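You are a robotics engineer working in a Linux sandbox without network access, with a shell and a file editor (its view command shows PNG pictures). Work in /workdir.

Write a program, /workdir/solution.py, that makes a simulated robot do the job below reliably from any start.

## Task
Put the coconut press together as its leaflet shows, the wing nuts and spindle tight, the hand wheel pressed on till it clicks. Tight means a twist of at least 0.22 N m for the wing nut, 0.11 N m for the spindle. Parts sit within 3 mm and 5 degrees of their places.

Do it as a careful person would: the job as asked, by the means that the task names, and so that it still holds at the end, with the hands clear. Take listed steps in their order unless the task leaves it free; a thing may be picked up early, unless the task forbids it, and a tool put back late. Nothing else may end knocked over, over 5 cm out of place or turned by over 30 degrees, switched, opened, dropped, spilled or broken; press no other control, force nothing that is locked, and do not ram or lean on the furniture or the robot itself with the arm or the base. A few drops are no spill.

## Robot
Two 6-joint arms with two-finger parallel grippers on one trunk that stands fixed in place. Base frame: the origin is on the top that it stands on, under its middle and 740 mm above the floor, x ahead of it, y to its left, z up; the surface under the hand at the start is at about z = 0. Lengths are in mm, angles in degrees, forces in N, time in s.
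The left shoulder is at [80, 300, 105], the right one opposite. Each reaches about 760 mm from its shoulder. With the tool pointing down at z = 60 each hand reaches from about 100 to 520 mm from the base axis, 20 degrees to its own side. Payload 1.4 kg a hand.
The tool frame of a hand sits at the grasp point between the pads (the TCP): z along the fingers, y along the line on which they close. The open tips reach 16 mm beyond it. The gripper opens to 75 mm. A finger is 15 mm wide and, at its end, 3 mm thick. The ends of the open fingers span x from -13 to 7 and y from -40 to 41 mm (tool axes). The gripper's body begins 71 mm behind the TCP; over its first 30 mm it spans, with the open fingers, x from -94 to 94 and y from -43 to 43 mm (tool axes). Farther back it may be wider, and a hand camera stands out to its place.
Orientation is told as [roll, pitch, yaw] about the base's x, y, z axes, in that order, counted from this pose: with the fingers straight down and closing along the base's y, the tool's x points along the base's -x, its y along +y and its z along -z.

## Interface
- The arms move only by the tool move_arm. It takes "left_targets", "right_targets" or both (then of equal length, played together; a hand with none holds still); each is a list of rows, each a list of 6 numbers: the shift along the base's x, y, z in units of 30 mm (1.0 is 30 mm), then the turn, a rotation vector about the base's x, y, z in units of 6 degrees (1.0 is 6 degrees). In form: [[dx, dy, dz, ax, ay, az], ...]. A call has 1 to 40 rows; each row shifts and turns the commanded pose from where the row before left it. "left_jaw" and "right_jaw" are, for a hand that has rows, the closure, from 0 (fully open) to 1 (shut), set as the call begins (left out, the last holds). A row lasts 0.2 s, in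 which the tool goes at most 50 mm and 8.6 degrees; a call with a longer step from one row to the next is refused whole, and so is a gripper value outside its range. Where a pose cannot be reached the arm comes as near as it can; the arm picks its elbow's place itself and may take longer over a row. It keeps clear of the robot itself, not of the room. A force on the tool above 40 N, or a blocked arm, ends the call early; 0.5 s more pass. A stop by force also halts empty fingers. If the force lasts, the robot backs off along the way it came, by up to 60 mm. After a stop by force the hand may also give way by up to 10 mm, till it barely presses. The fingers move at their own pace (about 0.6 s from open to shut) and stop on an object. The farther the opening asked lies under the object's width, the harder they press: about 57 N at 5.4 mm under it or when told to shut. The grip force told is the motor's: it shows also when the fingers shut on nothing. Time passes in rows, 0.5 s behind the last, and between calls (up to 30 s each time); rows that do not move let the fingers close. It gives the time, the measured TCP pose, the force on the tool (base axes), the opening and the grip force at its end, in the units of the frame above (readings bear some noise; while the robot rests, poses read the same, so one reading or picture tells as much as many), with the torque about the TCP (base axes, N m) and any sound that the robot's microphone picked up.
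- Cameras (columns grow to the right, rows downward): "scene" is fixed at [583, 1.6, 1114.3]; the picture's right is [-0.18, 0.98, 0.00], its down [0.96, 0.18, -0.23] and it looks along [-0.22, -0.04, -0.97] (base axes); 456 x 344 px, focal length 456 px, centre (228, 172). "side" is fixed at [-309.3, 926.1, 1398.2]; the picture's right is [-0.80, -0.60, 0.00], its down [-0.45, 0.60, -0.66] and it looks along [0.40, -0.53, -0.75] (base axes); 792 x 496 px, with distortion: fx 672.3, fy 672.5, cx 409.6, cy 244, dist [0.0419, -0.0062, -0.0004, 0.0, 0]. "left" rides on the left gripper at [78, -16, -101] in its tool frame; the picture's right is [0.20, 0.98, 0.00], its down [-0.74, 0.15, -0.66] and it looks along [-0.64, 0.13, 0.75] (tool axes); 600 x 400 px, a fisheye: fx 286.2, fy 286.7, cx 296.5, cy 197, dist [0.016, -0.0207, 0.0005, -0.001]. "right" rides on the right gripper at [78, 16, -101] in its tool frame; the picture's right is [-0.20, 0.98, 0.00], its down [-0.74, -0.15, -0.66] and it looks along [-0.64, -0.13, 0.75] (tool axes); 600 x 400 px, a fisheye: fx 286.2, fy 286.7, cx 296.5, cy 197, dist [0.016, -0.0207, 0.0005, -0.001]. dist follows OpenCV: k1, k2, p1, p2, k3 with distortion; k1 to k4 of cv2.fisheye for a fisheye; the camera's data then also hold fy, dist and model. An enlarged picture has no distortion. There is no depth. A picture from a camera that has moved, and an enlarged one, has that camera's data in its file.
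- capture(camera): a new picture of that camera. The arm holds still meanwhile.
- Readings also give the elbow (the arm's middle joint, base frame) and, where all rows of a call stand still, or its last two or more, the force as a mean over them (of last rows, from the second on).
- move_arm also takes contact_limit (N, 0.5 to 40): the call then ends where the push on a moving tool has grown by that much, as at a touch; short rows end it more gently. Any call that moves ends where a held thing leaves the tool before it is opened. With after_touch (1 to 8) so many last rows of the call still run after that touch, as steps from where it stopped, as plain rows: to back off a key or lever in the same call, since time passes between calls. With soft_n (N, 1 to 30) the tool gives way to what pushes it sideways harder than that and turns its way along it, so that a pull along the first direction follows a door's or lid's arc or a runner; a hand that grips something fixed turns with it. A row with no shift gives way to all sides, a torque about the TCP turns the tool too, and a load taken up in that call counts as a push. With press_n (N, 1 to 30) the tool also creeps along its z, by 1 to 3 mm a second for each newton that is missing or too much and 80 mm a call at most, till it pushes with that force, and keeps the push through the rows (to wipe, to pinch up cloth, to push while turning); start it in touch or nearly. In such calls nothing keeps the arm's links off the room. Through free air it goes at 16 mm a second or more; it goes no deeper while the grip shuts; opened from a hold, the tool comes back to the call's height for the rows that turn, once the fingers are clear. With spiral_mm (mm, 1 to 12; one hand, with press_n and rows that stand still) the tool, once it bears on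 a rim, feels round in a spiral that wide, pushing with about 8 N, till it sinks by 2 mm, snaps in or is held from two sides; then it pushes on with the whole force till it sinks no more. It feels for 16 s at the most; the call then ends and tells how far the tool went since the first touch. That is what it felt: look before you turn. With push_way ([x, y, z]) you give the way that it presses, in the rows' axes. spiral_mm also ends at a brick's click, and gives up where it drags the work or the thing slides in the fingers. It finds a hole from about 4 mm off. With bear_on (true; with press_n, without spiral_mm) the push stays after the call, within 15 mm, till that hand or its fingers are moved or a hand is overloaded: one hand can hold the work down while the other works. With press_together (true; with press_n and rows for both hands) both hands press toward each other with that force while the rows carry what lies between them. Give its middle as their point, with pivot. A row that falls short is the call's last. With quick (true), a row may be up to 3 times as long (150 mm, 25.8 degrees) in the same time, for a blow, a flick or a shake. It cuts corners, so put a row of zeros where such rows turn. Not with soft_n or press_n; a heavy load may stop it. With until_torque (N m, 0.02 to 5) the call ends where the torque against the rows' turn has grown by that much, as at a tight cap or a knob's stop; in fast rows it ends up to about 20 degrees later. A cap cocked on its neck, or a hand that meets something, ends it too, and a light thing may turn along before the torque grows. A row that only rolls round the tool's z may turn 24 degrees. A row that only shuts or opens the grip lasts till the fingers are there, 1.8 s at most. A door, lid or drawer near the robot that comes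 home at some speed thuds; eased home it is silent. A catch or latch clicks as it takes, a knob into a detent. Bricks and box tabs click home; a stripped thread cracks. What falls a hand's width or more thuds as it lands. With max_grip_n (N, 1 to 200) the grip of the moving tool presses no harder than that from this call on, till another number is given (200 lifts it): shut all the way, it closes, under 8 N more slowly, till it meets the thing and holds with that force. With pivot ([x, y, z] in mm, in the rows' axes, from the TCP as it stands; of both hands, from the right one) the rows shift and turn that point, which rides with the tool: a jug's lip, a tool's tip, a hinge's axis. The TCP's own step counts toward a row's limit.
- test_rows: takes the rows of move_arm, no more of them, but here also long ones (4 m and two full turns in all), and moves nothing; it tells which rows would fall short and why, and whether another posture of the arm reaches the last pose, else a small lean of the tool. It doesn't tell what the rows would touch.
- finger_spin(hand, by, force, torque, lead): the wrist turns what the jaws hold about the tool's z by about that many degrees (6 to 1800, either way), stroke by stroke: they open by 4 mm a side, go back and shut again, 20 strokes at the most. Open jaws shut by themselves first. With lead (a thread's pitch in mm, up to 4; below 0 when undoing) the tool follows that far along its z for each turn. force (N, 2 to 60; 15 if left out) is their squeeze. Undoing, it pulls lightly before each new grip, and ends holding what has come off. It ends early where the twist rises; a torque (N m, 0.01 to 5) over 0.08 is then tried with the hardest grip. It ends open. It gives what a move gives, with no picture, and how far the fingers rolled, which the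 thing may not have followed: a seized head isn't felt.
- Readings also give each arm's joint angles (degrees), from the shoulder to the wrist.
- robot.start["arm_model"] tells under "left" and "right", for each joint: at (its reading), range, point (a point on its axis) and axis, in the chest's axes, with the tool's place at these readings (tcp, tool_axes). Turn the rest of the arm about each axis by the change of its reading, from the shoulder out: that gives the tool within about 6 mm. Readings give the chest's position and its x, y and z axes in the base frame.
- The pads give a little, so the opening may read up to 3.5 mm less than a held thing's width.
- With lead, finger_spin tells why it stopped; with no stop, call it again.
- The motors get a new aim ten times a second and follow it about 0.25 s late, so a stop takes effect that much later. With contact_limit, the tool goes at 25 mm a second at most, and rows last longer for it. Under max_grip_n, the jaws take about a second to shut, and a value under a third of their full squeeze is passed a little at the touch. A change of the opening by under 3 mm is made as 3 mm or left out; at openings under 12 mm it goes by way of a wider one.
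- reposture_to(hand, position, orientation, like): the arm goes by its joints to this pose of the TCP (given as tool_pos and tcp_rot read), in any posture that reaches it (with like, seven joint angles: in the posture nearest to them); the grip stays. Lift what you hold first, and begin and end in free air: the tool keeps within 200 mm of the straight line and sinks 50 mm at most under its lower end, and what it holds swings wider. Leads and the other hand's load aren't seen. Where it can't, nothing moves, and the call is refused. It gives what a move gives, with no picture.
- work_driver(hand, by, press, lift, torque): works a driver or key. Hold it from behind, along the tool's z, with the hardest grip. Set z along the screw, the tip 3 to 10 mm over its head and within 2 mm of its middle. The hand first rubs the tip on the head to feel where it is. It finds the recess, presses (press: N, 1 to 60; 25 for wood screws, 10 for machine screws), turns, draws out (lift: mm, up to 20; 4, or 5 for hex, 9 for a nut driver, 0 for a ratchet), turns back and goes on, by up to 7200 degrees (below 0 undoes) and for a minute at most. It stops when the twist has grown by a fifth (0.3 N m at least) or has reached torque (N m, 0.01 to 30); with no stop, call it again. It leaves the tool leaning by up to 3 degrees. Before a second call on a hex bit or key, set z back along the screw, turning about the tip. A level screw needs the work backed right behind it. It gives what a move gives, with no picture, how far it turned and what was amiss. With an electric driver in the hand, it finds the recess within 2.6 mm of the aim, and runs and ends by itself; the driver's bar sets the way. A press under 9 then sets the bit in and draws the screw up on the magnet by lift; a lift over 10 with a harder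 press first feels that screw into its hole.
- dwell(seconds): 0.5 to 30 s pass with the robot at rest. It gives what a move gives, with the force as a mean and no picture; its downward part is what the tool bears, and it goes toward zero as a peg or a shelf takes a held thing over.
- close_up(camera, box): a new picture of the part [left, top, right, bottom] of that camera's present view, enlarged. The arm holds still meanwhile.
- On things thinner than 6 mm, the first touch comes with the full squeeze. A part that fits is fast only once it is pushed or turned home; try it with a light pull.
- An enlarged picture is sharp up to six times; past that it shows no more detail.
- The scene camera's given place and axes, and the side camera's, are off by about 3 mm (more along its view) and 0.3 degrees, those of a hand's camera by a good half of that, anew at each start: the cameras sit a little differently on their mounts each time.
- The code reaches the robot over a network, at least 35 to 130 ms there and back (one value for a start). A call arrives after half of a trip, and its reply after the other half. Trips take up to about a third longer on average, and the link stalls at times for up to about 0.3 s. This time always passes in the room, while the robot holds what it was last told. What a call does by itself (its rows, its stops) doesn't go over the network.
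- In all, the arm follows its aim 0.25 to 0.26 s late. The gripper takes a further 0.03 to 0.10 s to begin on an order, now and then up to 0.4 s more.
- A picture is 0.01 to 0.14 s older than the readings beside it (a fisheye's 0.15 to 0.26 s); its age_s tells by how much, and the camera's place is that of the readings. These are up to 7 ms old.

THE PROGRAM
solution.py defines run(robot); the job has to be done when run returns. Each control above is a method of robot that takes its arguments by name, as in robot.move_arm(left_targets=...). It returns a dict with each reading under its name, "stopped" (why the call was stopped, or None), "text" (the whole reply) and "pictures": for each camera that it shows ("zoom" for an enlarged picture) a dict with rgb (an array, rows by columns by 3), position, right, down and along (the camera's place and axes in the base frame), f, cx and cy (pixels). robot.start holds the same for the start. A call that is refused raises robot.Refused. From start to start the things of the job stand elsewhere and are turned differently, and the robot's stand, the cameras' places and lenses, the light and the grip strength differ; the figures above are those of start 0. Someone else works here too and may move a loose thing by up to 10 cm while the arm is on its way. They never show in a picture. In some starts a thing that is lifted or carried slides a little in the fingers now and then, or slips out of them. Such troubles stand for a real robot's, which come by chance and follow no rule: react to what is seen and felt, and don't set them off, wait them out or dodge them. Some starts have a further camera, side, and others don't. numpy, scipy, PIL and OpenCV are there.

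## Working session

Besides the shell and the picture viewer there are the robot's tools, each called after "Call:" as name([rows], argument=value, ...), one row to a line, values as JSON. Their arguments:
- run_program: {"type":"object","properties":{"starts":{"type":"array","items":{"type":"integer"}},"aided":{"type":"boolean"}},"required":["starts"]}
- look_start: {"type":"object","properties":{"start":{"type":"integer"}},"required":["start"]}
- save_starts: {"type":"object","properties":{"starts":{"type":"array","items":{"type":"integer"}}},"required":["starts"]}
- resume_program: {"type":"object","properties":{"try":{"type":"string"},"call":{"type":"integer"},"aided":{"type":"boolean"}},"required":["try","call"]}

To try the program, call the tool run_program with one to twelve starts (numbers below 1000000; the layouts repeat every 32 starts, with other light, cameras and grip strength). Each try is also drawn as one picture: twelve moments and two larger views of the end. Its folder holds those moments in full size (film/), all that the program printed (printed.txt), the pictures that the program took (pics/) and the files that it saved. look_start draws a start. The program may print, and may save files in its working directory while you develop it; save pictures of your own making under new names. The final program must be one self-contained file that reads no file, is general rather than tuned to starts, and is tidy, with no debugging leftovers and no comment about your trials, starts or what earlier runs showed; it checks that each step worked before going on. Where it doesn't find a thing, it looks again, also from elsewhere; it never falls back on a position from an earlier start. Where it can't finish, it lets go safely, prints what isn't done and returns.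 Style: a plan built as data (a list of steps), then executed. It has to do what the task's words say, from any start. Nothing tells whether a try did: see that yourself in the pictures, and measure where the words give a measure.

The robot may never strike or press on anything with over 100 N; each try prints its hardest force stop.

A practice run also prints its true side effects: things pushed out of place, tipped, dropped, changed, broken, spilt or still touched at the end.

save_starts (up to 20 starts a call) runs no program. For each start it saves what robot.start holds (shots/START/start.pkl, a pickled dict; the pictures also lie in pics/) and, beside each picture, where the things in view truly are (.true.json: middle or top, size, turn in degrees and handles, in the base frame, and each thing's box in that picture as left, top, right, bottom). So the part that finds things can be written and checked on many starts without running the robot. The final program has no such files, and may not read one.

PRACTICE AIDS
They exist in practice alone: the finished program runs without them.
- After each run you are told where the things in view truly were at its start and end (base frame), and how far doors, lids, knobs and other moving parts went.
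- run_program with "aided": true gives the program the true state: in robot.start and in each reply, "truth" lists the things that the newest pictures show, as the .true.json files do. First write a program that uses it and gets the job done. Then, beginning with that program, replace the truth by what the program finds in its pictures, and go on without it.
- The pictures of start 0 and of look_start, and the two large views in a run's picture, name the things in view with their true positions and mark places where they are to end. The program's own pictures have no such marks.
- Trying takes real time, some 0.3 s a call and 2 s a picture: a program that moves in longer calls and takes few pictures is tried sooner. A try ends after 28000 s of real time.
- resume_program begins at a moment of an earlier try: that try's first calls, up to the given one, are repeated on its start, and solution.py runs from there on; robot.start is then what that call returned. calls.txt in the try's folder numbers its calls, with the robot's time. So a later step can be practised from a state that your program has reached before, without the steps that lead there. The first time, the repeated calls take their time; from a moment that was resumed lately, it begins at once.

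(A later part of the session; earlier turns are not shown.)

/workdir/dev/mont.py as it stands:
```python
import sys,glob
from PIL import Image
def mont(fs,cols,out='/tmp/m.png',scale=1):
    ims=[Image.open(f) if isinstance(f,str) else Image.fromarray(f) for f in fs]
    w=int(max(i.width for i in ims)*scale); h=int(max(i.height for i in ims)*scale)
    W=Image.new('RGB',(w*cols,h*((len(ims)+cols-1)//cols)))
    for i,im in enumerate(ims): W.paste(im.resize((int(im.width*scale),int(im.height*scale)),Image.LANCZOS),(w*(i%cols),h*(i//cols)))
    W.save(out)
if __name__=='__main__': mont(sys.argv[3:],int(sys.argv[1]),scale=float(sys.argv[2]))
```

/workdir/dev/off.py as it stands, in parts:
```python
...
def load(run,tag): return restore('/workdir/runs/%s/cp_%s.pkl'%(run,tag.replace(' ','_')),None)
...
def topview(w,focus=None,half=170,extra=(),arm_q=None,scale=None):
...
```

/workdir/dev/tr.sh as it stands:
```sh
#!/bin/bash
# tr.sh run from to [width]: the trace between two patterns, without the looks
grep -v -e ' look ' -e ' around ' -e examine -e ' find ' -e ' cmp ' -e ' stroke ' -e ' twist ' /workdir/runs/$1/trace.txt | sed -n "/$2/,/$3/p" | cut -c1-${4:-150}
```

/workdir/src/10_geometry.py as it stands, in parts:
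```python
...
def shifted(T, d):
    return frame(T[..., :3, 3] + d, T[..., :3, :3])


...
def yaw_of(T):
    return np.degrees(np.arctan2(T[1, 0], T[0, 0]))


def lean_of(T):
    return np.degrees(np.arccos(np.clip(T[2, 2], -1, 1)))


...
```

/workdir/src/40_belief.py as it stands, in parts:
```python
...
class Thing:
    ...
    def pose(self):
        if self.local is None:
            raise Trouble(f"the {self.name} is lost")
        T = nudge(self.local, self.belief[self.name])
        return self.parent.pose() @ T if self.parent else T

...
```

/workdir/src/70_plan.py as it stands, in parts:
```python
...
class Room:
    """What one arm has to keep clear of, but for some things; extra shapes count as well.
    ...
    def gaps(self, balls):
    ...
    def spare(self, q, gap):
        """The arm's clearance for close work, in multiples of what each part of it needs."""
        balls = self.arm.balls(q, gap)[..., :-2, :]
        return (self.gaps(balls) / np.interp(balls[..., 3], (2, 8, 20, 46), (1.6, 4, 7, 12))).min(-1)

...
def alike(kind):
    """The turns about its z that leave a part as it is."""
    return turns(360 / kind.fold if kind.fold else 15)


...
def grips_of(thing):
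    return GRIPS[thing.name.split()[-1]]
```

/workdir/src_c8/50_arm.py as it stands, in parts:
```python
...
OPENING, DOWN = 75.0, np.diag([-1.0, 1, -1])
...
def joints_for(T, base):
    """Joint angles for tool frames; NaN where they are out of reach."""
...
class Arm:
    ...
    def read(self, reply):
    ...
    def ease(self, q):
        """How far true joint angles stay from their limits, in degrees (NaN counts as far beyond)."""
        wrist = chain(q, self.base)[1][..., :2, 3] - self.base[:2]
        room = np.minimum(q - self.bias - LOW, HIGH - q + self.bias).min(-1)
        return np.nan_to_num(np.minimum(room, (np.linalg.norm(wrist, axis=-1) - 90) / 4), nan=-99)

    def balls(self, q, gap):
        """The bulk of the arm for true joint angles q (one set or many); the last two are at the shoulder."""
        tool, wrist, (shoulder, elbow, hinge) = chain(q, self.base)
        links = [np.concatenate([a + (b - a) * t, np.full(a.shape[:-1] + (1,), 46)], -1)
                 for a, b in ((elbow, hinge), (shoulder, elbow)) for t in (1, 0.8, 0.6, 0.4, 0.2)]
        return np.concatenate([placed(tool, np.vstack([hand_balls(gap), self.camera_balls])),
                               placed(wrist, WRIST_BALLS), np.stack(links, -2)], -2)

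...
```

```bash
cd /workdir; dev/tr.sh 032_start74 'CHECKPOINT spindle' 'NEVER' 210 | grep -v -e settle -e hold | head -24; echo; grep -h " sign " runs/032_*/trace.txt | cut -c1-60 | awk '{printf "%s %s %s %s %s | ", $4,$5,$6,$7,$8} END{print ""}'; grep -h " drag " runs/032_*/trace.txt | wc -l
```

```text
791 1154 CHECKPOINT spindle 791
791 1154 clutter [228.00 324.00 0.00] [568.00 740.00 90.00]
791 1154 choose spindle crossbar right 1.83 27.60 90.00 [341.90 -121.48 156.39]
802 1174 gripped spindle 26.60 52.50
810 1182 relative spindle [-0.38 0.01 44.87] 1.08 sd [0.16 0.20 0.14 0.19 0.13 1.49]
815 1185 relative spindle [1.57 -1.35 26.60] 0.33 sd [0.17 0.21 0.15 0.21 0.14 3.16]
821 1188 relative spindle [0.38 -0.00 25.21] 0.46 sd [0.14 0.17 0.13 0.17 0.11 3.03]
827 1199 relative spindle [0.06 0.19 19.02] 0.32 sd [0.18 0.17 0.18 0.18 0.16 3.45]
832 1202 relative spindle [0.06 -0.31 17.83] 0.53 sd [0.33 0.93 1.21 0.33 0.19 4.88]
832 1202 thread 19.02 17.83 [7.58 1.86 -9.08] [0.06 -0.31]
835 1208 swing left 2.01 60.00 0.00 110.00
836 1212 TROUBLE spindle out of reach readings_for:980 < go:1706 < tighten:2316 < attempt:2396 < do:2406
841 1222 clutter [228.00 324.00 0.00] [568.00 740.00 90.00]
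841 1222 swing left 2.01 60.00 0.00 110.00
842 1229 TROUBLE spindle out of reach readings_for:980 < go:1706 < tighten:2316 < attempt:2396 < do:2406
845 1236 clutter [228.00 324.00 0.00] [568.00 740.00 90.00]
845 1236 swing left 2.01 60.00 0.00 110.00
846 1242 TROUBLE spindle out of reach readings_for:980 < go:1706 < tighten:2316 < attempt:2396 < do:2406
849 1249 clutter [228.00 324.00 0.00] [568.00 740.00 90.00]
849 1249 swing left 2.01 60.00 0.00 110.00
850 1256 TROUBLE spindle out of reach readings_for:980 < go:1706 < tighten:2316 < attempt:2396 < do:2406
853 1263 clutter [228.00 324.00 0.00] [568.00 740.00 90.00]
853 1263 swing left 2.01 60.00 0.00 110.00
854 1270 TROUBLE spindle out of reach readings_for:980 < go:1706 < tighten:2316 < attempt:2396 < do:2406

scene 0.93 0.96 50 0.07 | scene 0.44 0.37 18 -21.00 | side 0.93 0.80 74 -0.12 | scene 1.00 0.98 48 0.20 | scene 1.00 0.59 37 -0.01 | scene 1.00 0.81 51 0.04 | scene 0.00 0.12 0 -99.00 | side 0.89 0.73 80 0.22 | scene 1.00 0.54 37 -0.01 | scene 0.38 0.44 29 -149.98 | side 1.00 0.86 74 -0.04 | scene 0.98 0.92 47 0.10 | scene 1.00 0.96 48 -0.15 | scene 1.00 0.82 54 0.16 | scene 0.28 0.43 27 -98.85 | side 0.98 0.86 87 -0.05 | side 0.14 0.86 61 -141.51 | left 1.00 0.64 54 -0.05 | scene 0.97 0.63 39 -0.17 | scene 0.69 0.92 45 -0.04 | scene 0.00 0.16 0 -120.00 | side 0.86 1.00 103 -119.82 | scene 0.83 0.55 28 -164.92 | scene 0.84 0.68 36 -60.65 | scene 0.00 0.22 0 0.00 | side 0.96 0.85 88 -0.63 | scene 1.00 0.98 49 -120.04 | scene 0.75 0.24 12 65.94 | side 0.98 0.65 68 -0.16 | scene 1.00 0.65 32 -0.00 | scene 1.00 0.79 54 -0.13 | scene 0.96 0.65 34 -0.03 | scene 0.97 0.65 33 -0.11 | scene 1.00 0.81 52 0.07 | scene 1.00 0.57 34 0.03 | scene 0.30 0.95 56 104.77 | side 0.00 0.15 0 138.00 | right 0.99 1.00 87 -0.29 | scene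 0.66 0.80 53 0.24 | scene 0.38 0.36 25 -78.04 | side 0.00 0.25 0 126.00 | right 1.00 1.00 56 -0.36 | 
32
```

```bash
cd /workdir && dev/tr.sh 032_start72 'CHECKPOINT beaker' 'CHECKPOINT pan' 160 | grep -v -e settle -e hold | head -30; echo;  dev/tr.sh 032_start88 'CHECKPOINT cylinder' 'CHECKPOINT piston' 160 | grep -v -e settle -e hold | tail -22
```

```text
75 115 CHECKPOINT beaker 75
75 115 clutter [228.00 424.00 0.00] [556.00 744.00 90.00]
75 115 choose beaker stand right 3.22 52 20.00 [337.60 -54.23 7.99]
84 128 gripped beaker 51.50 13.70
92 136 relative beaker [5.16 0.91 63.49] 1.23 sd [0.18 0.29 0.27 0.17 0.10 1.51]
97 138 relative beaker [0.20 -0.81 46.85] 0.34 sd [0.17 0.28 0.28 0.15 0.10 1.51]
103 142 relative beaker [0.71 -0.35 45.25] 0.41 sd [0.16 0.26 0.26 0.14 0.09 1.51]
108 144 relative beaker [0.33 -0.05 46.10] 0.47 sd [0.16 0.24 0.23 0.14 0.09 1.51]
110 147 gate 44 36.21 [0.70 0.30 2.90] [1.09 0.33]
115 149 relative beaker [0.85 0.41 10.14] 0.08 sd [0.17 0.31 0.30 0.15 0.11 1.52]
120 151 relative beaker [0.04 -0.20 9.10] 0.16 sd [0.15 0.27 0.26 0.14 0.10 1.53]
122 153 gate 6 0.09 [-0.20 0.60 4.70] [0.63 -0.41]
123 155 down -2.50 -0.09 [0.50 -0.14 5.68] [1.16 -0.14]
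127 155 relative beaker [0.74 -0.31 0.03] 0.27 sd [0.17 0.30 0.27 0.15 0.11 1.53]
132 159 placed beaker [0.94 nan 0.97] [4.06 3.69 0.32] 5.40 in stand [4.06 -99.11 8.32]
132 159 TROUBLE beaker the beaker does not sit right attempt:2394 < do:2406
139 170 clutter [228.00 424.00 0.00] [556.00 744.00 90.00]
139 170 CHECKPOINT pan 139

351 353 relative cylinder [-0.05 2.85 0.10] 0.60 sd [0.14 0.16 0.27 0.10 0.10 2.40]
361 360 relative cylinder [0.60 0.23 1.68] 0.26 sd [0.13 0.14 0.24 0.10 0.09 2.24]
367 365 placed cylinder [0.58 0.95 nan] [-0.37 -0.74 -6.00] 1.11 in stand [-0.30 0.39 49.74]
367 365 TROUBLE cylinder the cylinder does not sit right attempt:2394 < do:2406
368 372 drag 39.76 [0.05 0.24 0.24 0.21 -2.27 0.41] [3.10 0.60 4.40]
371 380 clutter [228.00 376.00 0.00] [544.00 588.00 90.00]
371 380 choose cylinder pan right 3.12 3 40.00 [425.29 -111.40 55.70]
380 393 gripped cylinder 3.40 58.80
388 398 relative cylinder [-3.99 -2.26 88.33] 0.39 sd [0.21 0.24 0.28 0.13 0.12 2.25]
393 402 relative cylinder [-1.84 -2.41 70.66] 0.95 sd [0.13 0.17 0.21 0.10 0.08 2.16]
403 409 relative cylinder [-2.59 1.42 73.85] 1.66 sd [0.12 0.16 0.19 0.11 0.07 2.10]
409 412 relative cylinder [0.34 -0.71 73.27] 0.59 sd [0.11 0.14 0.18 0.09 0.07 2.03]
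411 415 gate 70 62.84 [7.90 5.50 2.80] [0.53 -0.50]
416 419 relative cylinder [0.37 -0.58 11.84] 0.29 sd [0.11 0.14 0.18 0.09 0.07 1.90]
418 422 gate 9 0.60 [7.00 7.30 1.40] [1.06 -1.54]
419 423 down -2.50 -0.22 [6.71 5.96 1.60] [0.19 -0.37]
423 423 relative cylinder [-1.45 -1.61 1.50] 0.09 sd [0.52 0.74 0.76 0.13 0.13 1.83]
428 425 relative cylinder [-1.59 -0.92 2.01] 0.12 sd [0.56 0.83 0.85 0.14 0.14 1.80]
436 431 relative cylinder [-0.80 -0.57 1.42] 0.12 sd [0.58 0.94 1.00 0.16 0.18 1.76]
446 439 relative cylinder [0.29 -0.44 1.08] 0.68 sd [0.57 0.84 0.91 0.15 0.16 1.73]
451 443 placed cylinder [0.97 0.77 0.89] [1.75 1.27 -0.18] 0.12 in stand [2.71 1.57 55.93]
451 443 CHECKPOINT piston 451
```

```bash
cd /workdir && grep -B8 -A10 "placed beaker" runs/032_start72/trace.txt | cut -c1-150 | grep -v around; grep -B8 -A12 -m1 "placed cylinder" runs/032_start88/trace.txt | cut -c1-150 | grep -v around
```

```text
126 155 look scene stand 0.98 374 [-0.00 0.02 0.02 0.01 -0.00 0.02] 0.57 ov0142
127 155 look side stand 0.92 239 [0.03 -0.01 0.01 -0.00 -0.02 -0.03] 5.13 ov0143
127 155 relative beaker [0.74 -0.31 0.03] 0.27 sd [0.17 0.30 0.27 0.15 0.11 1.53]
130 159 look right stand 0.69 466 [0.81 1.87 0.44 -0.25 0.10 0.22] 10.73 ov0144
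130 159 look right beaker 0.94 511 [0.08 0.18 0.06 0.03 -0.06 0.12] 0.10 ov0145
131 159 look scene stand 0.97 364 [-0.00 0.02 -0.01 0.01 -0.00 0.01] 0.43 ov0146
132 159 look side stand 0.89 282 [0.03 -0.01 0.02 -0.00 -0.01 -0.02] 4.78 ov0147
132 159 look side beaker 0.97 35 [5.37 -0.57 0.58 1.23 8.42 2.38] 204.10 ov0148
132 159 placed beaker [0.94 nan 0.97] [4.06 3.69 0.32] 5.40 in stand [4.06 -99.11 8.32]
132 159 TROUBLE beaker the beaker does not sit right attempt:2394 < do:2406
139 170 look right beaker 0.94 496 [-1.47 4.44 1.92 -5.36 -0.54 -0.89] 181.32 ov0156
139 170 clutter [228.00 424.00 0.00] [556.00 744.00 90.00]
360 360 look scene pan 0.88 638 [0.17 -0.03 0.10 0.00 -0.01 0.01] 17.57 ov0364
360 360 look scene bag 0.86 139 [0.12 -0.38 -0.07 0.25 0.01 -0.32] 4.24 ov0365
360 360 look scene cylinder 0.85 308 [0.15 -0.16 -0.05 -0.02 0.30 -0.47] 10.30 ov0366
361 360 relative cylinder [0.60 0.23 1.68] 0.26 sd [0.13 0.14 0.24 0.10 0.09 2.24]
362 362 settle 1 [0.14 -0.18 -0.84 0.12 0.05 7.58]
365 365 look left cylinder 0.58 350 [2.72 -6.53 2.77 -0.34 -5.12 -0.66] 83.83 ov0367
366 365 look scene pan 0.88 648 [0.16 -0.03 0.10 0.00 -0.01 0.01] 15.45 ov0368
366 365 look scene cylinder 0.95 224 [-2.92 3.55 2.09 -1.53 -2.14 2.56] 28.20 ov0369
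367 365 placed cylinder [0.58 0.95 nan] [-0.37 -0.74 -6.00] 1.11 in stand [-0.30 0.39 49.74]
367 365 TROUBLE cylinder the cylinder does not sit right attempt:2394 < do:2406
368 372 drag 39.76 [0.05 0.24 0.24 0.21 -2.27 0.41] [3.10 0.60 4.40]
371 380 look right cylinder 0.89 403 [1.23 1.49 -0.17 -0.63 0.77 -1.23] 9.36 ov0377
371 380 clutter [228.00 376.00 0.00] [544.00 588.00 90.00]
371 380 choose cylinder pan right 3.12 3 40.00 [425.29 -111.40 55.70]
```

```bash
cd /workdir && python3 dev/mont.py 3 0.8 runs/032_start72/ov0148.jpg runs/032_start88/ov0367.jpg runs/032_start88/ov0369.jpg; grep -v -e around -e "look .* stand" runs/032_start75/trace.txt | sed -n '/CHECKPOINT pan/,/CHECKPOINT sieve/p' | grep -v -e settle -e hold -e relative | cut -c1-135 | head -64
```

```text
129 119 CHECKPOINT pan 129
129 119 clutter [228.00 228.00 0.00] [548.00 432.00 90.00]
130 119 look scene pan 0.84 770 [-0.04 0.02 -0.07 0.00 0.01 -0.08] 2.07 ov0160
130 119 sign scene 0.69 0.92 45 -0.04 ov0161
130 119 choose pan stand right 3.17 3 30.00 [388.17 -256.03 51.92]
133 125 look right pan 0.78 635 [0.00 -0.06 -0.10 0.02 0.05 0.03] 0.18 ov0166
134 125 examine right pan 0.77 0.85 633 [227.22 -48.51 -84.77] ov0167
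137 128 look right pan 0.78 709 [0.20 -0.30 0.11 -0.05 -0.05 -0.01] 0.89 ov0168
139 130 look right pan 0.80 742 [0.14 -0.05 -0.32 -0.02 0.02 0.04] 0.70 ov0169
141 133 gripped pan 3.40 50.30
143 135 look right pan 0.75 731 [0.08 1.31 0.78 0.01 -0.23 0.76] 3.43 ov0170
144 139 stopped stopped in row 6 (right hand): the held thing left the tool; the commanded pose is now the measured one
144 139 TROUBLE pan the arm was stopped: stopped in row 6 (right hand): the held thing left the tool; the commanded pose is now the mea
145 140 lose pan [288.37 -113.29 180.12]
148 148 explore [232.00 -48.00] 5.43 right ['pan']
151 148 examine right pan 0.55 0.80 1076 [340.00 -76.00 -103.77] ov0176
152 148 examine right pan 0.07 0.81 1125 [270.86 -105.71 150.70] ov0177
153 148 examine right pan 0.62 0.80 797 [340.00 -68.00 -101.69] ov0178
153 148 find right pan 0.13 [0.43 0.32 0.29]
154 157 explore [324.00 -448.00] 1.30 right ['pan']
157 157 examine right pan 0.17 0.49 352 [557.14 -476.00 71.51] ov0186
158 157 examine right pan 0.19 0.52 401 [554.86 -473.71 -141.80] ov0187
158 157 find right pan 0 [0.25 0.19]
159 163 explore [680.00 -540.00] 0.58 right ['pan']
162 163 examine right pan 0.04 0.93 1259 [700.00 -668.00 -144.24] ov0192
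163 163 examine right pan 0.05 0.75 791 [736.57 -532.00 5.59] ov0193
164 163 examine right pan 0.05 0.95 1095 [709.14 -660.00 -151.74] ov0194
164 163 find right pan 0 [0.24 0.23 0.19]
166 180 explore [492.00 8.00] 0.47 left ['pan']
169 180 examine left pan 0.66 0.92 740 [340.00 -80.57 12.04] ov0198
169 180 find left pan 0.23 [0.53]
173 195 look right pan 0.54 1348 [0.32 0.17 -0.42 0.16 0.81 -1.52] 68.07 ov0204
174 195 examine right pan 0.64 1.00 1036 [340.53 -78.24 -106.75] ov0205
174 195 clutter [228.00 228.00 0.00] [548.00 432.00 90.00]
175 195 look scene pan 0.87 412 [2.75 -0.31 -0.05 0.00 0.09 0.81] 122.64 ov0206
175 195 sign scene 0.00 0.16 0 -120.00 ov0207
176 195 look side pan 0.59 1103 [0.26 -2.83 1.86 0.17 -0.10 -0.20] 235.22 ov0208
176 195 sign side 0.86 1.00 103 -119.82 ov0209
176 195 look side pan 0.62 1184 [-0.02 0.01 -0.25 0.12 0.05 -0.07] 43.27 ov0210
176 195 choose pan stand right 3.12 3 40.00 [388.16 -255.42 51.93]
179 202 look right pan 0.37 795 [1.75 0.70 2.59 -0.18 -1.07 0.15] 209.43 ov0216
180 202 examine right pan 0.41 0.88 634 [340.72 -73.59 -107.11] ov0217
180 202 lose pan [325.38 -73.44 10.61]
181 202 find right pan 0 []
183 202 examine scene pan 0.81 0.70 509 [337.71 -75.43 -104.64] ov0218
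184 202 examine scene pan 0.09 0.91 651 [-79.43 -445.71 7.16] ov0219
185 202 examine scene pan 0.08 1.00 901 [-69.71 -588.57 -178.94] ov0220
185 202 find scene pan 0.22 [0.34 0.32 0.30]
185 202 TROUBLE pan things are not as they were at the pan pick:1995 < carry_out:2125 < take_to_seat:2143 < attempt:2391 < do:2406
188 215 look right pan 0.52 1281 [1.66 -1.59 -1.41 0.20 0.12 -0.12] 139.29 ov0227
189 215 examine right pan 0.78 0.91 616 [339.26 -77.60 12.47] ov0228
190 215 look right pan 0.80 1303 [0.26 0.27 -1.26 0.35 0.41 0.08] 171.30 ov0229
191 215 examine right pan 0.87 0.96 1230 [338.26 -77.47 -107.60] ov0230
191 215 clutter [228.00 228.00 0.00] [548.00 436.00 90.00]
192 215 look scene pan 0.84 573 [1.57 1.42 -0.45 0.01 -0.03 0.19] 105.67 ov0231
192 215 sign scene 0.83 0.55 28 -164.92 ov0232
192 215 look scene pan 0.76 610 [0.07 -0.01 0.24 0.07 0.08 0.71] 33.17 ov0233
192 215 choose pan stand right 3.12 3 40.00 [388.40 -254.88 51.75]
195 226 look right pan 0.26 786 [2.05 -0.32 4.25 -0.91 -3.74 0.75] 181.88 ov0240
196 226 examine right pan 0.41 0.88 639 [343.39 -75.11 -100.91] ov0241
196 226 lose pan [331.63 -60.76 10.57]
198 226 examine right pan 0.28 0.82 430 [354.29 -96.00 73.26] ov0242
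198 226 find right pan 0 [0.20]
200 226 examine scene pan 0.82 0.72 568 [339.43 -74.29 8.73] ov0243
```

View /tmp/m.png

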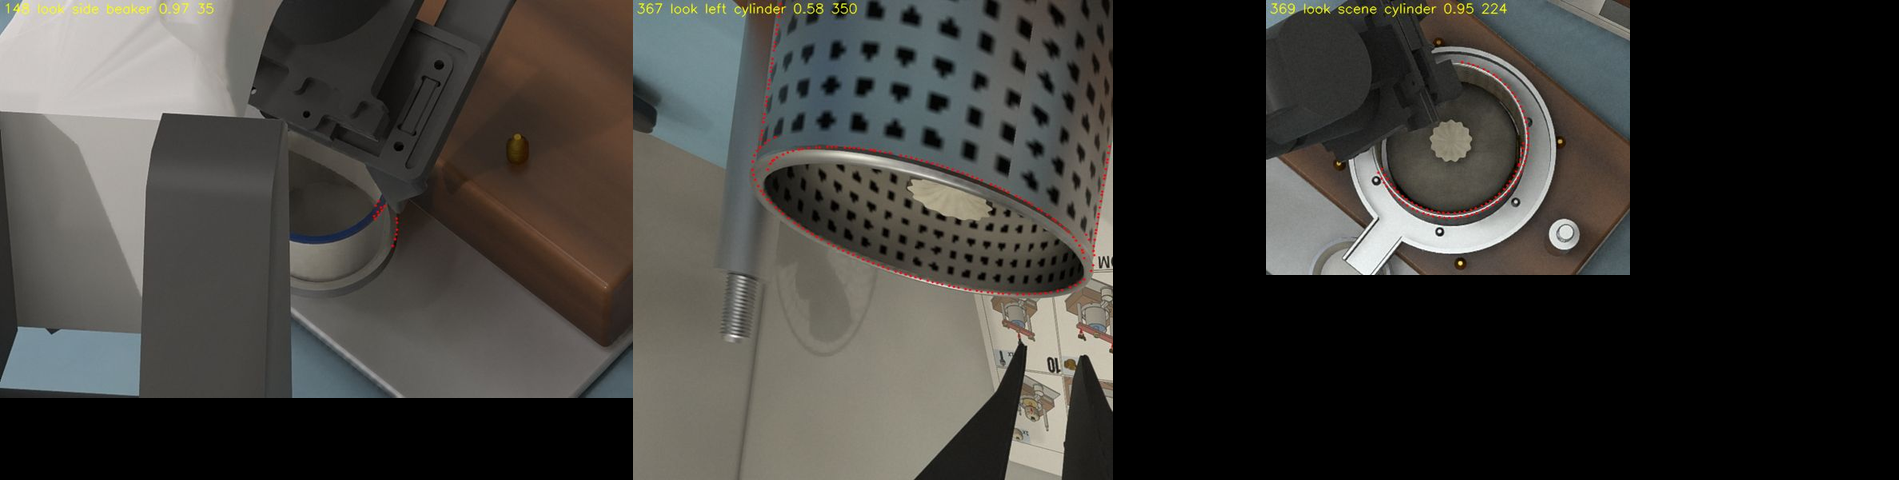

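```bash
cd /workdir && cat > dev/why.py <<'E'
# why.py run checkpoint part [arm]: the best few grips on the table and what limits them
exec(open('/workdir/dev/off.py').read())
w=load(sys.argv[1],sys.argv[2]); W=w.world; th=W[sys.argv[3]]; arm=w.arms[int(sys.argv[4]) if len(sys.argv)>4 else 1]; g=grips_of(th)
print(th.pose()[:3,3],yaw_of(th.pose()),lean_of(th.pose()),arm.bias)
room=Room(W,arm,(th,),[(th.shape,th.pose())],True); out=[]; print('walls',room.far,room.right)
for k in range(len(g.frames)):
    for like in alike(th.kind):
        T=th.pose()@like@g.frames[k]; q=joints_for(shifted(T,np.outer((0,22,44),Z)),arm.base)
        if not np.isnan(q[0]).any() and abs(T[2,1])<.14:
            b=arm.balls(q[0],g.openings[k])[:-2]; gp=room.gaps(b); need=np.interp(b[:,3],(2,8,20,46),(1.6,4,7,12)); i=(gp/need).argmin()
            e=arm.ease(q); s=np.nan_to_num(room.spare(np.nan_to_num(q),g.openings[k]),nan=-9)
            out.append((min((e[:2].min()-2.5)/14,(s[:2].min()-1)/1.5),k,round(lean_of(DOWN@T[:3,:3])),q[0].round(),e.round(1),s.round(2),b[i].round(),q[0],g.openings[k]))
out.sort(key=lambda e:-e[0])
for o in out[:6]: print(*o[1:7])
cv2.imwrite('/tmp/m.png',topview(w,th.pose()[:3,3],260,arm_q=[(arm,out[0][7],out[0][8])] if out else None))
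E
python3 dev/why.py 032_start75 wheel wheel
```

```text
[ 634.84 -601.55   -0.13] 3.4388915294045797 0.0023493007247586063 [-0.93  0.53 -0.57  4.34 -2.49  1.04]
walls 754.0 -800.0
9 50 [-33.  64.  40.  32. -27. -26.] [16.  10.1 -0.2] [1.44 1.71 1.59] [ 489. -592.   30.   20.]
22 50 [-28.  55.  58.  17.  -1.  -1.] [33.7 30.4 26.2] [-0.18  0.17  1.73] [ 513. -520.   30.   20.]
1 30 [-34.  67.  34.  54. -18. 146.] [-26.9 -26.9 -99. ] [1.58 1.53 4.79] [ 197. -394.  167.   46.]
23 60 [-28.  50.  76.  -6.  -1.  -1.] [51.9 50.  47.6] [-2.19 -0.16 -0.11] [ 513. -520.    5.   20.]
10 60 [-35.  56.  63.   8. -32. -22.] [38.5 36.1 33. ] [-2.19  0.95  2.2 ] [ 489. -592.    5.   20.]
0 40 [-36.  58.  59.  30. -24. 148.] [-28.9 -28.9 -28.9] [1.5  2.03 2.05] [ 530. -653.   19.   12.]
```

```bash
cd /workdir && wc -l src/* && ls dev && cat dev/mk.sh && cat dev/t_plan.py
```

```text
    11 src/00_head.py
   219 src/10_geometry.py
   188 src/20_parts.py
   231 src/30_view.py
   104 src/40_belief.py
    44 src/45_hand.py
   318 src/50_arm.py
   375 src/60_world.py
   180 src/70_plan.py
   166 src/80_moves.py
   335 src/85_skills.py
   155 src/87_thread.py
    80 src/90_main.py
  2406 total
ba.py
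base0.py
bend.py
c_stage1.py
campose.py
cams0.pkl
cmp.py
colours.py
data.py
errfit.py
final.py
fingers.py
grid.py
harness.py
holes.py
lib.py
measure.py
mk.sh
mont.py
moves.py
off.py
ov.sh
planall.py
planall.sh
plot.py
shapes0.py
shapes1.py
spin_rank.py
sub.py
t_collect.py
t_fric.py
t_nut.py
t_nut2.py
t_nut3.py
t_plan.py
t_rows.py
t_servo.py
t_sp.py
t_start.py
t_stiff.py
t_wh.py
tr.sh
truth.py
why.py
#!/bin/bash
# mk.sh test.py [extra line]: build a development solution.py
cd /workdir; (for f in src/*.py; do cat $f; echo; echo; done; cat dev/harness.py; cat $1; echo "$2") > solution.py; python3 -c "import ast;ast.parse(open('/workdir/solution.py').read())"
RESUME = None; STEPS = range(11); QUIET = True
def run(robot):
    rb = Log(robot); w = None
    try:
        names = [s.part for s in PLAN]; steps = [PLAN[k] for k in STEPS]; step = None
        if RESUME:
            w = restore('/workdir/runs/%s/cp_%s.pkl' % (RESUME[0], RESUME[1].replace(' ', '_')), rb); steps = [s for s in steps if names.index(s.part) >= names.index(RESUME[1])]
        else:
            w = Job(rb); w.get_ready(); compare(w.world); checkpoint(w, rb, 'begun')
        for step in steps:
            checkpoint(w, rb, step.part); ok = w.do(step); compare(w.world, [step.part, 'stand'])
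            if not ok: print('NOT DONE', step.part); break
        checkpoint(w, rb, 'end'); w.stand_down(step)
    except Exception: traceback.print_exc()
    finally: rb.save()
```

```bash
cd /workdir && cat src/87_thread* src/90_main*
```

```text
# ---------------------------------------------------------------- threads and the push fit

TURNING = {"nut": Grips(200, (0, 44, 8, jaw_frames(across(90), range(20, 71, 5), 6))),
           "spindle": Grips(200, (0, 27.6, 9, jaw_frames(across(90), range(20, 76, 5), about=57)))}

Swing = collections.namedtuple("Swing", "merit arm grip first length")


class Fitter(Worker):
    """Turns parts home in strokes about the vertical, with the hand leaning as far as its reach asks."""

    def swing_for(self, arm, step):
        """The best range of headings, clockwise from the first, through which the hand can go round the part."""
        thing, grips = self.world[step.part], TURNING[step.part.split()[-1]]
        tools = frame(self.seat(step)[:3, 3]) @ turns(5) @ grips.frames[:, None]
        room = Room(self.world, arm, (thing,), alone=True)
        merits = least = room.merits(tools, grips.openings[0], (0, max(self.height(step), 0)))
        swings = []
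        for count in range(1, 23):
            least = np.minimum(least, np.roll(merits, count, 1))
            worth = (least > 0) * (np.minimum(least, 0.6) + 0.1 * least + count / 15 - grips.costs[:, None] / 2)
            g, k = np.unravel_index(worth.argmax(), worth.shape)
            swings.append(Swing(worth[g, k], arm, grips.frames[g], 5.0 * k, 5.0 * count))
        return max(swings[13:], key=lambda swing: swing.merit)

    def heading(self, swing):
        middle = swing.first - swing.length / 2
        return middle + wrap(yaw_of(swing.arm.pose() @ inv(swing.grip)) - middle)

    def round_part(self, step, swing, heading, lift=0.0):
        """The tool's frame about the part, at a heading."""
        return flat(*self.seat(step)[:2, 3], heading, self.world[step.part].pose()[2, 3] + lift) @ swing.grip

    def arc(self, step, swing, to, sink=0.0):
        """Readings for the way round the part to a heading, going down by sink."""
        start = self.heading(swing)
        shares = np.linspace(0, 1, int(abs(to - start) / 10) + 2)[1:]
        return [swing.arm.readings_for(self.round_part(step, swing, start + share * (to - start), -share * sink))
                for share in shares]

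    def hold_heading(self, step, swing):
        """The first heading at which the jaws meet a wing nut squarely: on its hub, or on the tips of its wings."""
        thing, headings = self.world[step.part], swing.first - np.arange(0, 90, 2.0)
        off = np.abs(wrap(headings - yaw_of(thing.pose()), 180))
        return headings[np.argmax((off < 16) | (off > 81))] if thing.kind.fold else swing.first

    def take_thread(self, arm, step, tool):
        """Set the held part on its thread, turn it under a light push, and pull; true if it stays."""
        axis, rest = frame(self.seat(step)[:3, 3]), step.turns * step.pitch
        hold = inv(axis) @ tool(0)
        turned_by = lambda turn, height: arm.readings_for(axis @ flat(0, 0, -turn, height) @ hold)
        arm.glide(arm.line(tool(rest - 7)), pace=5, free=False)
        arm.follow([turned_by(turn, rest - 7) for turn in range(0, 46, 5)], pace=15, free=False, until_torque=0.5)
        self.measure(arm, step)
        low = self.height(step)
        arm.follow([turned_by(45, height) for height in (rest, rest + 9)], pace=5, free=False, still=2)
        self.measure(arm, step)
        trace("thread", low, self.height(step), arm.force, (inv(self.seat(step)) @ arm.held.pose())[:2, 3])
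        if self.height(step) > min(low + 4, rest + 4.5):
            return False
        arm.follow([turned_by(45, rest - 1)], pace=5, free=False)
        return True

    def screw(self, arm, step, tool):
        thing = arm.held
        for attempt in range(4):
            if self.take_thread(arm, step, tool):
                break
            self.align(arm, step, tool, step.gates[-1])
        else:
            raise Trouble(f"the {thing.name} does not take its thread")
        self.release(arm, self.world[step.support])
        yaw = yaw_of(inv(self.seat(step)) @ thing.pose())
        thing.put(step.offset @ flat(0, 0, yaw, (step.turns - 0.1) * step.pitch), [0.2, 0.2, 0.5, 0.2, 0.2, 5],
                  self.world[step.support], [0, 0, 2, 0, 0, 20])

    def encircle(self, step, swing):
        """Bring the open jaws round the part to where a stroke begins."""
        arm, thing = swing.arm, self.world[step.part]
        arm.glide(self.arc(step, swing, self.hold_heading(step, swing)), pace=46, still=0)
        if not self.world.look_at(arm.camera, thing, [self.world[step.support]]):
            raise Trouble(f"the {thing.name} is not on its thread")
        arm.settle(self.round_part(step, swing, self.hold_heading(step, swing)), PAD, [2.5, 2.5, 3, 4, 4, 8], 3)

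    def twist(self, arm, step):
        """The torque about the part's axis against a clockwise turn, with the joints' friction in it."""
        return arm.torque[2] + np.cross(arm.pose()[:3, 3] - self.seat(step)[:3, 3], arm.force)[2] / 1000

    def stroke(self, step, swing, gently):
        """Take the part, turn it clockwise and let go; true if the twist rose. Gently: step by step, until tight."""
        arm, thing, enough = swing.arm, self.world[step.part], 0.2 + 1.8 * step.torque
        self.encircle(step, swing)
        start, end = self.heading(swing), swing.first - swing.length
        if gently:
            arm.jaws(0, rows=1, max_grip_n=200)
            for heading in np.arange(start - 3, max(end, start - 60), -3):
                arm.follow([arm.readings_for(self.round_part(step, swing, heading))], pace=15, free=False, still=2)
                trace("twist", heading, self.heading(swing), self.twist(arm, step), arm.gap, arm.force, arm.torque)
                if self.twist(arm, step) > enough:
                    break
            risen = self.twist(arm, step) > enough
        else:
            path = self.arc(step, swing, end, (start - end) / 360 * step.pitch)
            risen = not arm.follow(path, pace=40, wait=2, still=0, free=False, gap=0, max_grip_n=200,
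                                   until_torque=step.torque + 0.2) or self.twist(arm, step) > enough - 0.1
        turn = self.heading(swing) - start
        trace("stroke", thing.name, self.height(step), yaw_of(thing.pose()), start, turn, arm.gap, arm.force, self.twist(arm, step), risen)
        thing.local = nudge(thing.local, np.r_[0, 0, turn / 360 * step.pitch, 0, 0, turn])
        self.world.belief.loosen(thing.name, [0.02, 0.02, 0.08 * step.pitch, 0.02, 0.02, 15 if risen else 5])
        arm.jaws(arm.opening, rows=1)
        return risen

    def tighten(self, step):
        thing = self.world[step.part]
        swing = max((self.swing_for(arm, step) for arm in self.arms), key=lambda swing: swing.merit)
        arm = swing.arm
        arm.opening = TURNING[step.part.split()[-1]].openings[0]
        trace("swing", arm.name, swing.merit, lean_of(DOWN @ swing.grip[:3, :3]), swing.first, swing.length)
        if swing.merit <= 0:
            raise Trouble(f"no hand can turn the {thing.name}")
        self.clear_for(arm)
        tool = self.round_part(step, swing, self.hold_heading(step, swing))
        self.go(arm, shifted(tool, (self.hover(thing, tool) - 15) * Z), gap=arm.opening)
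        self.world.orient(arm)
        self.world.look_at(arm.camera, thing, [self.world[step.support]])
        arm.glide(arm.line(self.round_part(step, swing, self.hold_heading(step, swing))), pace=10)
        risen = tight = False
        for _ in range(int((self.height(step) / step.pitch + 1.5) * 8)):
            gently, risen = risen, self.stroke(step, swing, risen)
            tight = gently and risen
            if tight:
                break
        self.world.look_at(arm.camera, thing, [self.world[step.support]])
        self.rise(arm, 20)
        if not tight or self.height(step) > 2.5:
            raise Trouble(f"the {thing.name} does not get tight")
        self.world["crossbar"].play[:] = thing.play[:] = 0

    def press_on(self, arm, step, tool):
        """Push the held part down harder and harder until it clicks, turning a little in the way that tightens."""
        thing = arm.held
        self.lower(arm, step, tool)
        arm.glide(arm.line(tool(0)), pace=4, free=False, still=2)
        self.measure(arm, step)
        rest = shifted(thing.pose(), -self.height(step) * Z)
        hold = inv(thing.pose()) @ arm.pose()
        for count, force in enumerate(range(8, 66, 4)):
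            q = arm.readings_for(rest @ flat(0, 0, -0.6 * min(count, 6)) @ hold)
            pushed = arm.push(q, force, inv(hold)[:3, 3])
            trace("push", force, self.height(step), arm.force, arm.torque, arm.aim - arm.q, arm.q - q, arm.heard)
            if self.clicked() or not pushed or np.linalg.norm(arm.force) > 34:
                break
        arm.push(q, 0, inv(hold)[:3, 3])
        trace("eased", self.height(step), arm.force, arm.torque, arm.q - q)
        self.release(arm, self.world[step.support])
# ---------------------------------------------------------------- the job

PLAN = [
    Step("beaker", "stand", flat(0, RING_Y, z=PLATE), (44, 6), 0.7),
    Step("pan", "stand", flat(0, 0, z=DECK), (12,), 0.8, free=False),
    Step("sieve", "pan", flat(0, 0, z=4.2), (8,), 0.8),
    Step("bag", "sieve", flat(0, 0, z=4.7), (16,), 0.7, 0.3, beside=("pan",)),
    Step("cylinder", "pan", flat(0, 0, z=4.1), (70, 9), 0.8, 0.5, beside=("bag",)),
    Step("piston", "cylinder", flat(0, 0, z=51), (37,), 0.7, 0.6),
    Step("crossbar", "stand", flat(0, 0, z=SHOULDER), (26,), 0.6, free=False),
    Step("first nut", "stand", flat(POST_X, 0, z=SHOULDER + 12), (14,), 0.5, finish="screw", thread=(1.5, 6, 0.22)),
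    Step("second nut", "stand", flat(-POST_X, 0, z=SHOULDER + 12), (14,), 0.5, finish="screw", thread=(1.5, 6, 0.22)),
    Step("spindle", "crossbar", flat(0, 0, z=0.6), (21.5,), 0.6, finish="screw", thread=(5, 4, 0.11)),
    Step("wheel", "spindle", flat(0, 0, z=63.7), (11,), 0.6, finish="press_on"),
]


class Job(Fitter):
    ATTEMPTS = 7

    def get_ready(self):
        for _ in range(3):
            try:
                self.begin()
                return True
            except MISHAPS as trouble:
                print(f"looking round: {trouble}")
                trace("TROUBLE", "begin", trouble, where=True)
        return False

    def attempt(self, step):
        thing = self.world[step.part]
        self.take_stock()
        if not thing.known:
            self.search()
        if not thing.known:
            self.suppose_seated(step)
            raise Trouble(f"the {thing.name} is not on the table")
        self.check_turn(thing)
        if not self.seated(step):
            self.take_to_seat(step)
            self.check_turn(thing)
            if not self.seated(step):
                raise Trouble(f"the {thing.name} does not sit right")
        if step.pitch:
            self.tighten(step)

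    def do(self, step):
        """Carry out a step, trying again after trouble; true if it is done."""
        for arm in self.arms:
            arm.heard = ""
        for count in range(self.ATTEMPTS):
            try:
                if count:
                    self.recover(step)
                self.attempt(step)
                return True
            except MISHAPS as trouble:
                print(f"{step.part}: {trouble}")
                trace("TROUBLE", step.part, trouble, where=True)
        return False

    def stand_down(self, step):
        """Leave the hands empty and clear of the work."""
        for arm in self.arms:
            actions = [lambda: arm.held and self.unload(arm, step)] * 2
            for action in (*actions, lambda: arm.held or self.let_go(arm), lambda: self.park(arm)):
                try:
                    action()
                except MISHAPS as trouble:
                    print(f"{arm.name} arm: {trouble}")


def run(robot):
    job, left = Job(robot), list(PLAN)
    if job.get_ready():
        while left and job.do(left[0]):
            left.pop(0)
    job.stand_down((left or PLAN)[0])
    print("Not done: " + ", ".join(step.part for step in left) if left else "The press is put together.")
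```

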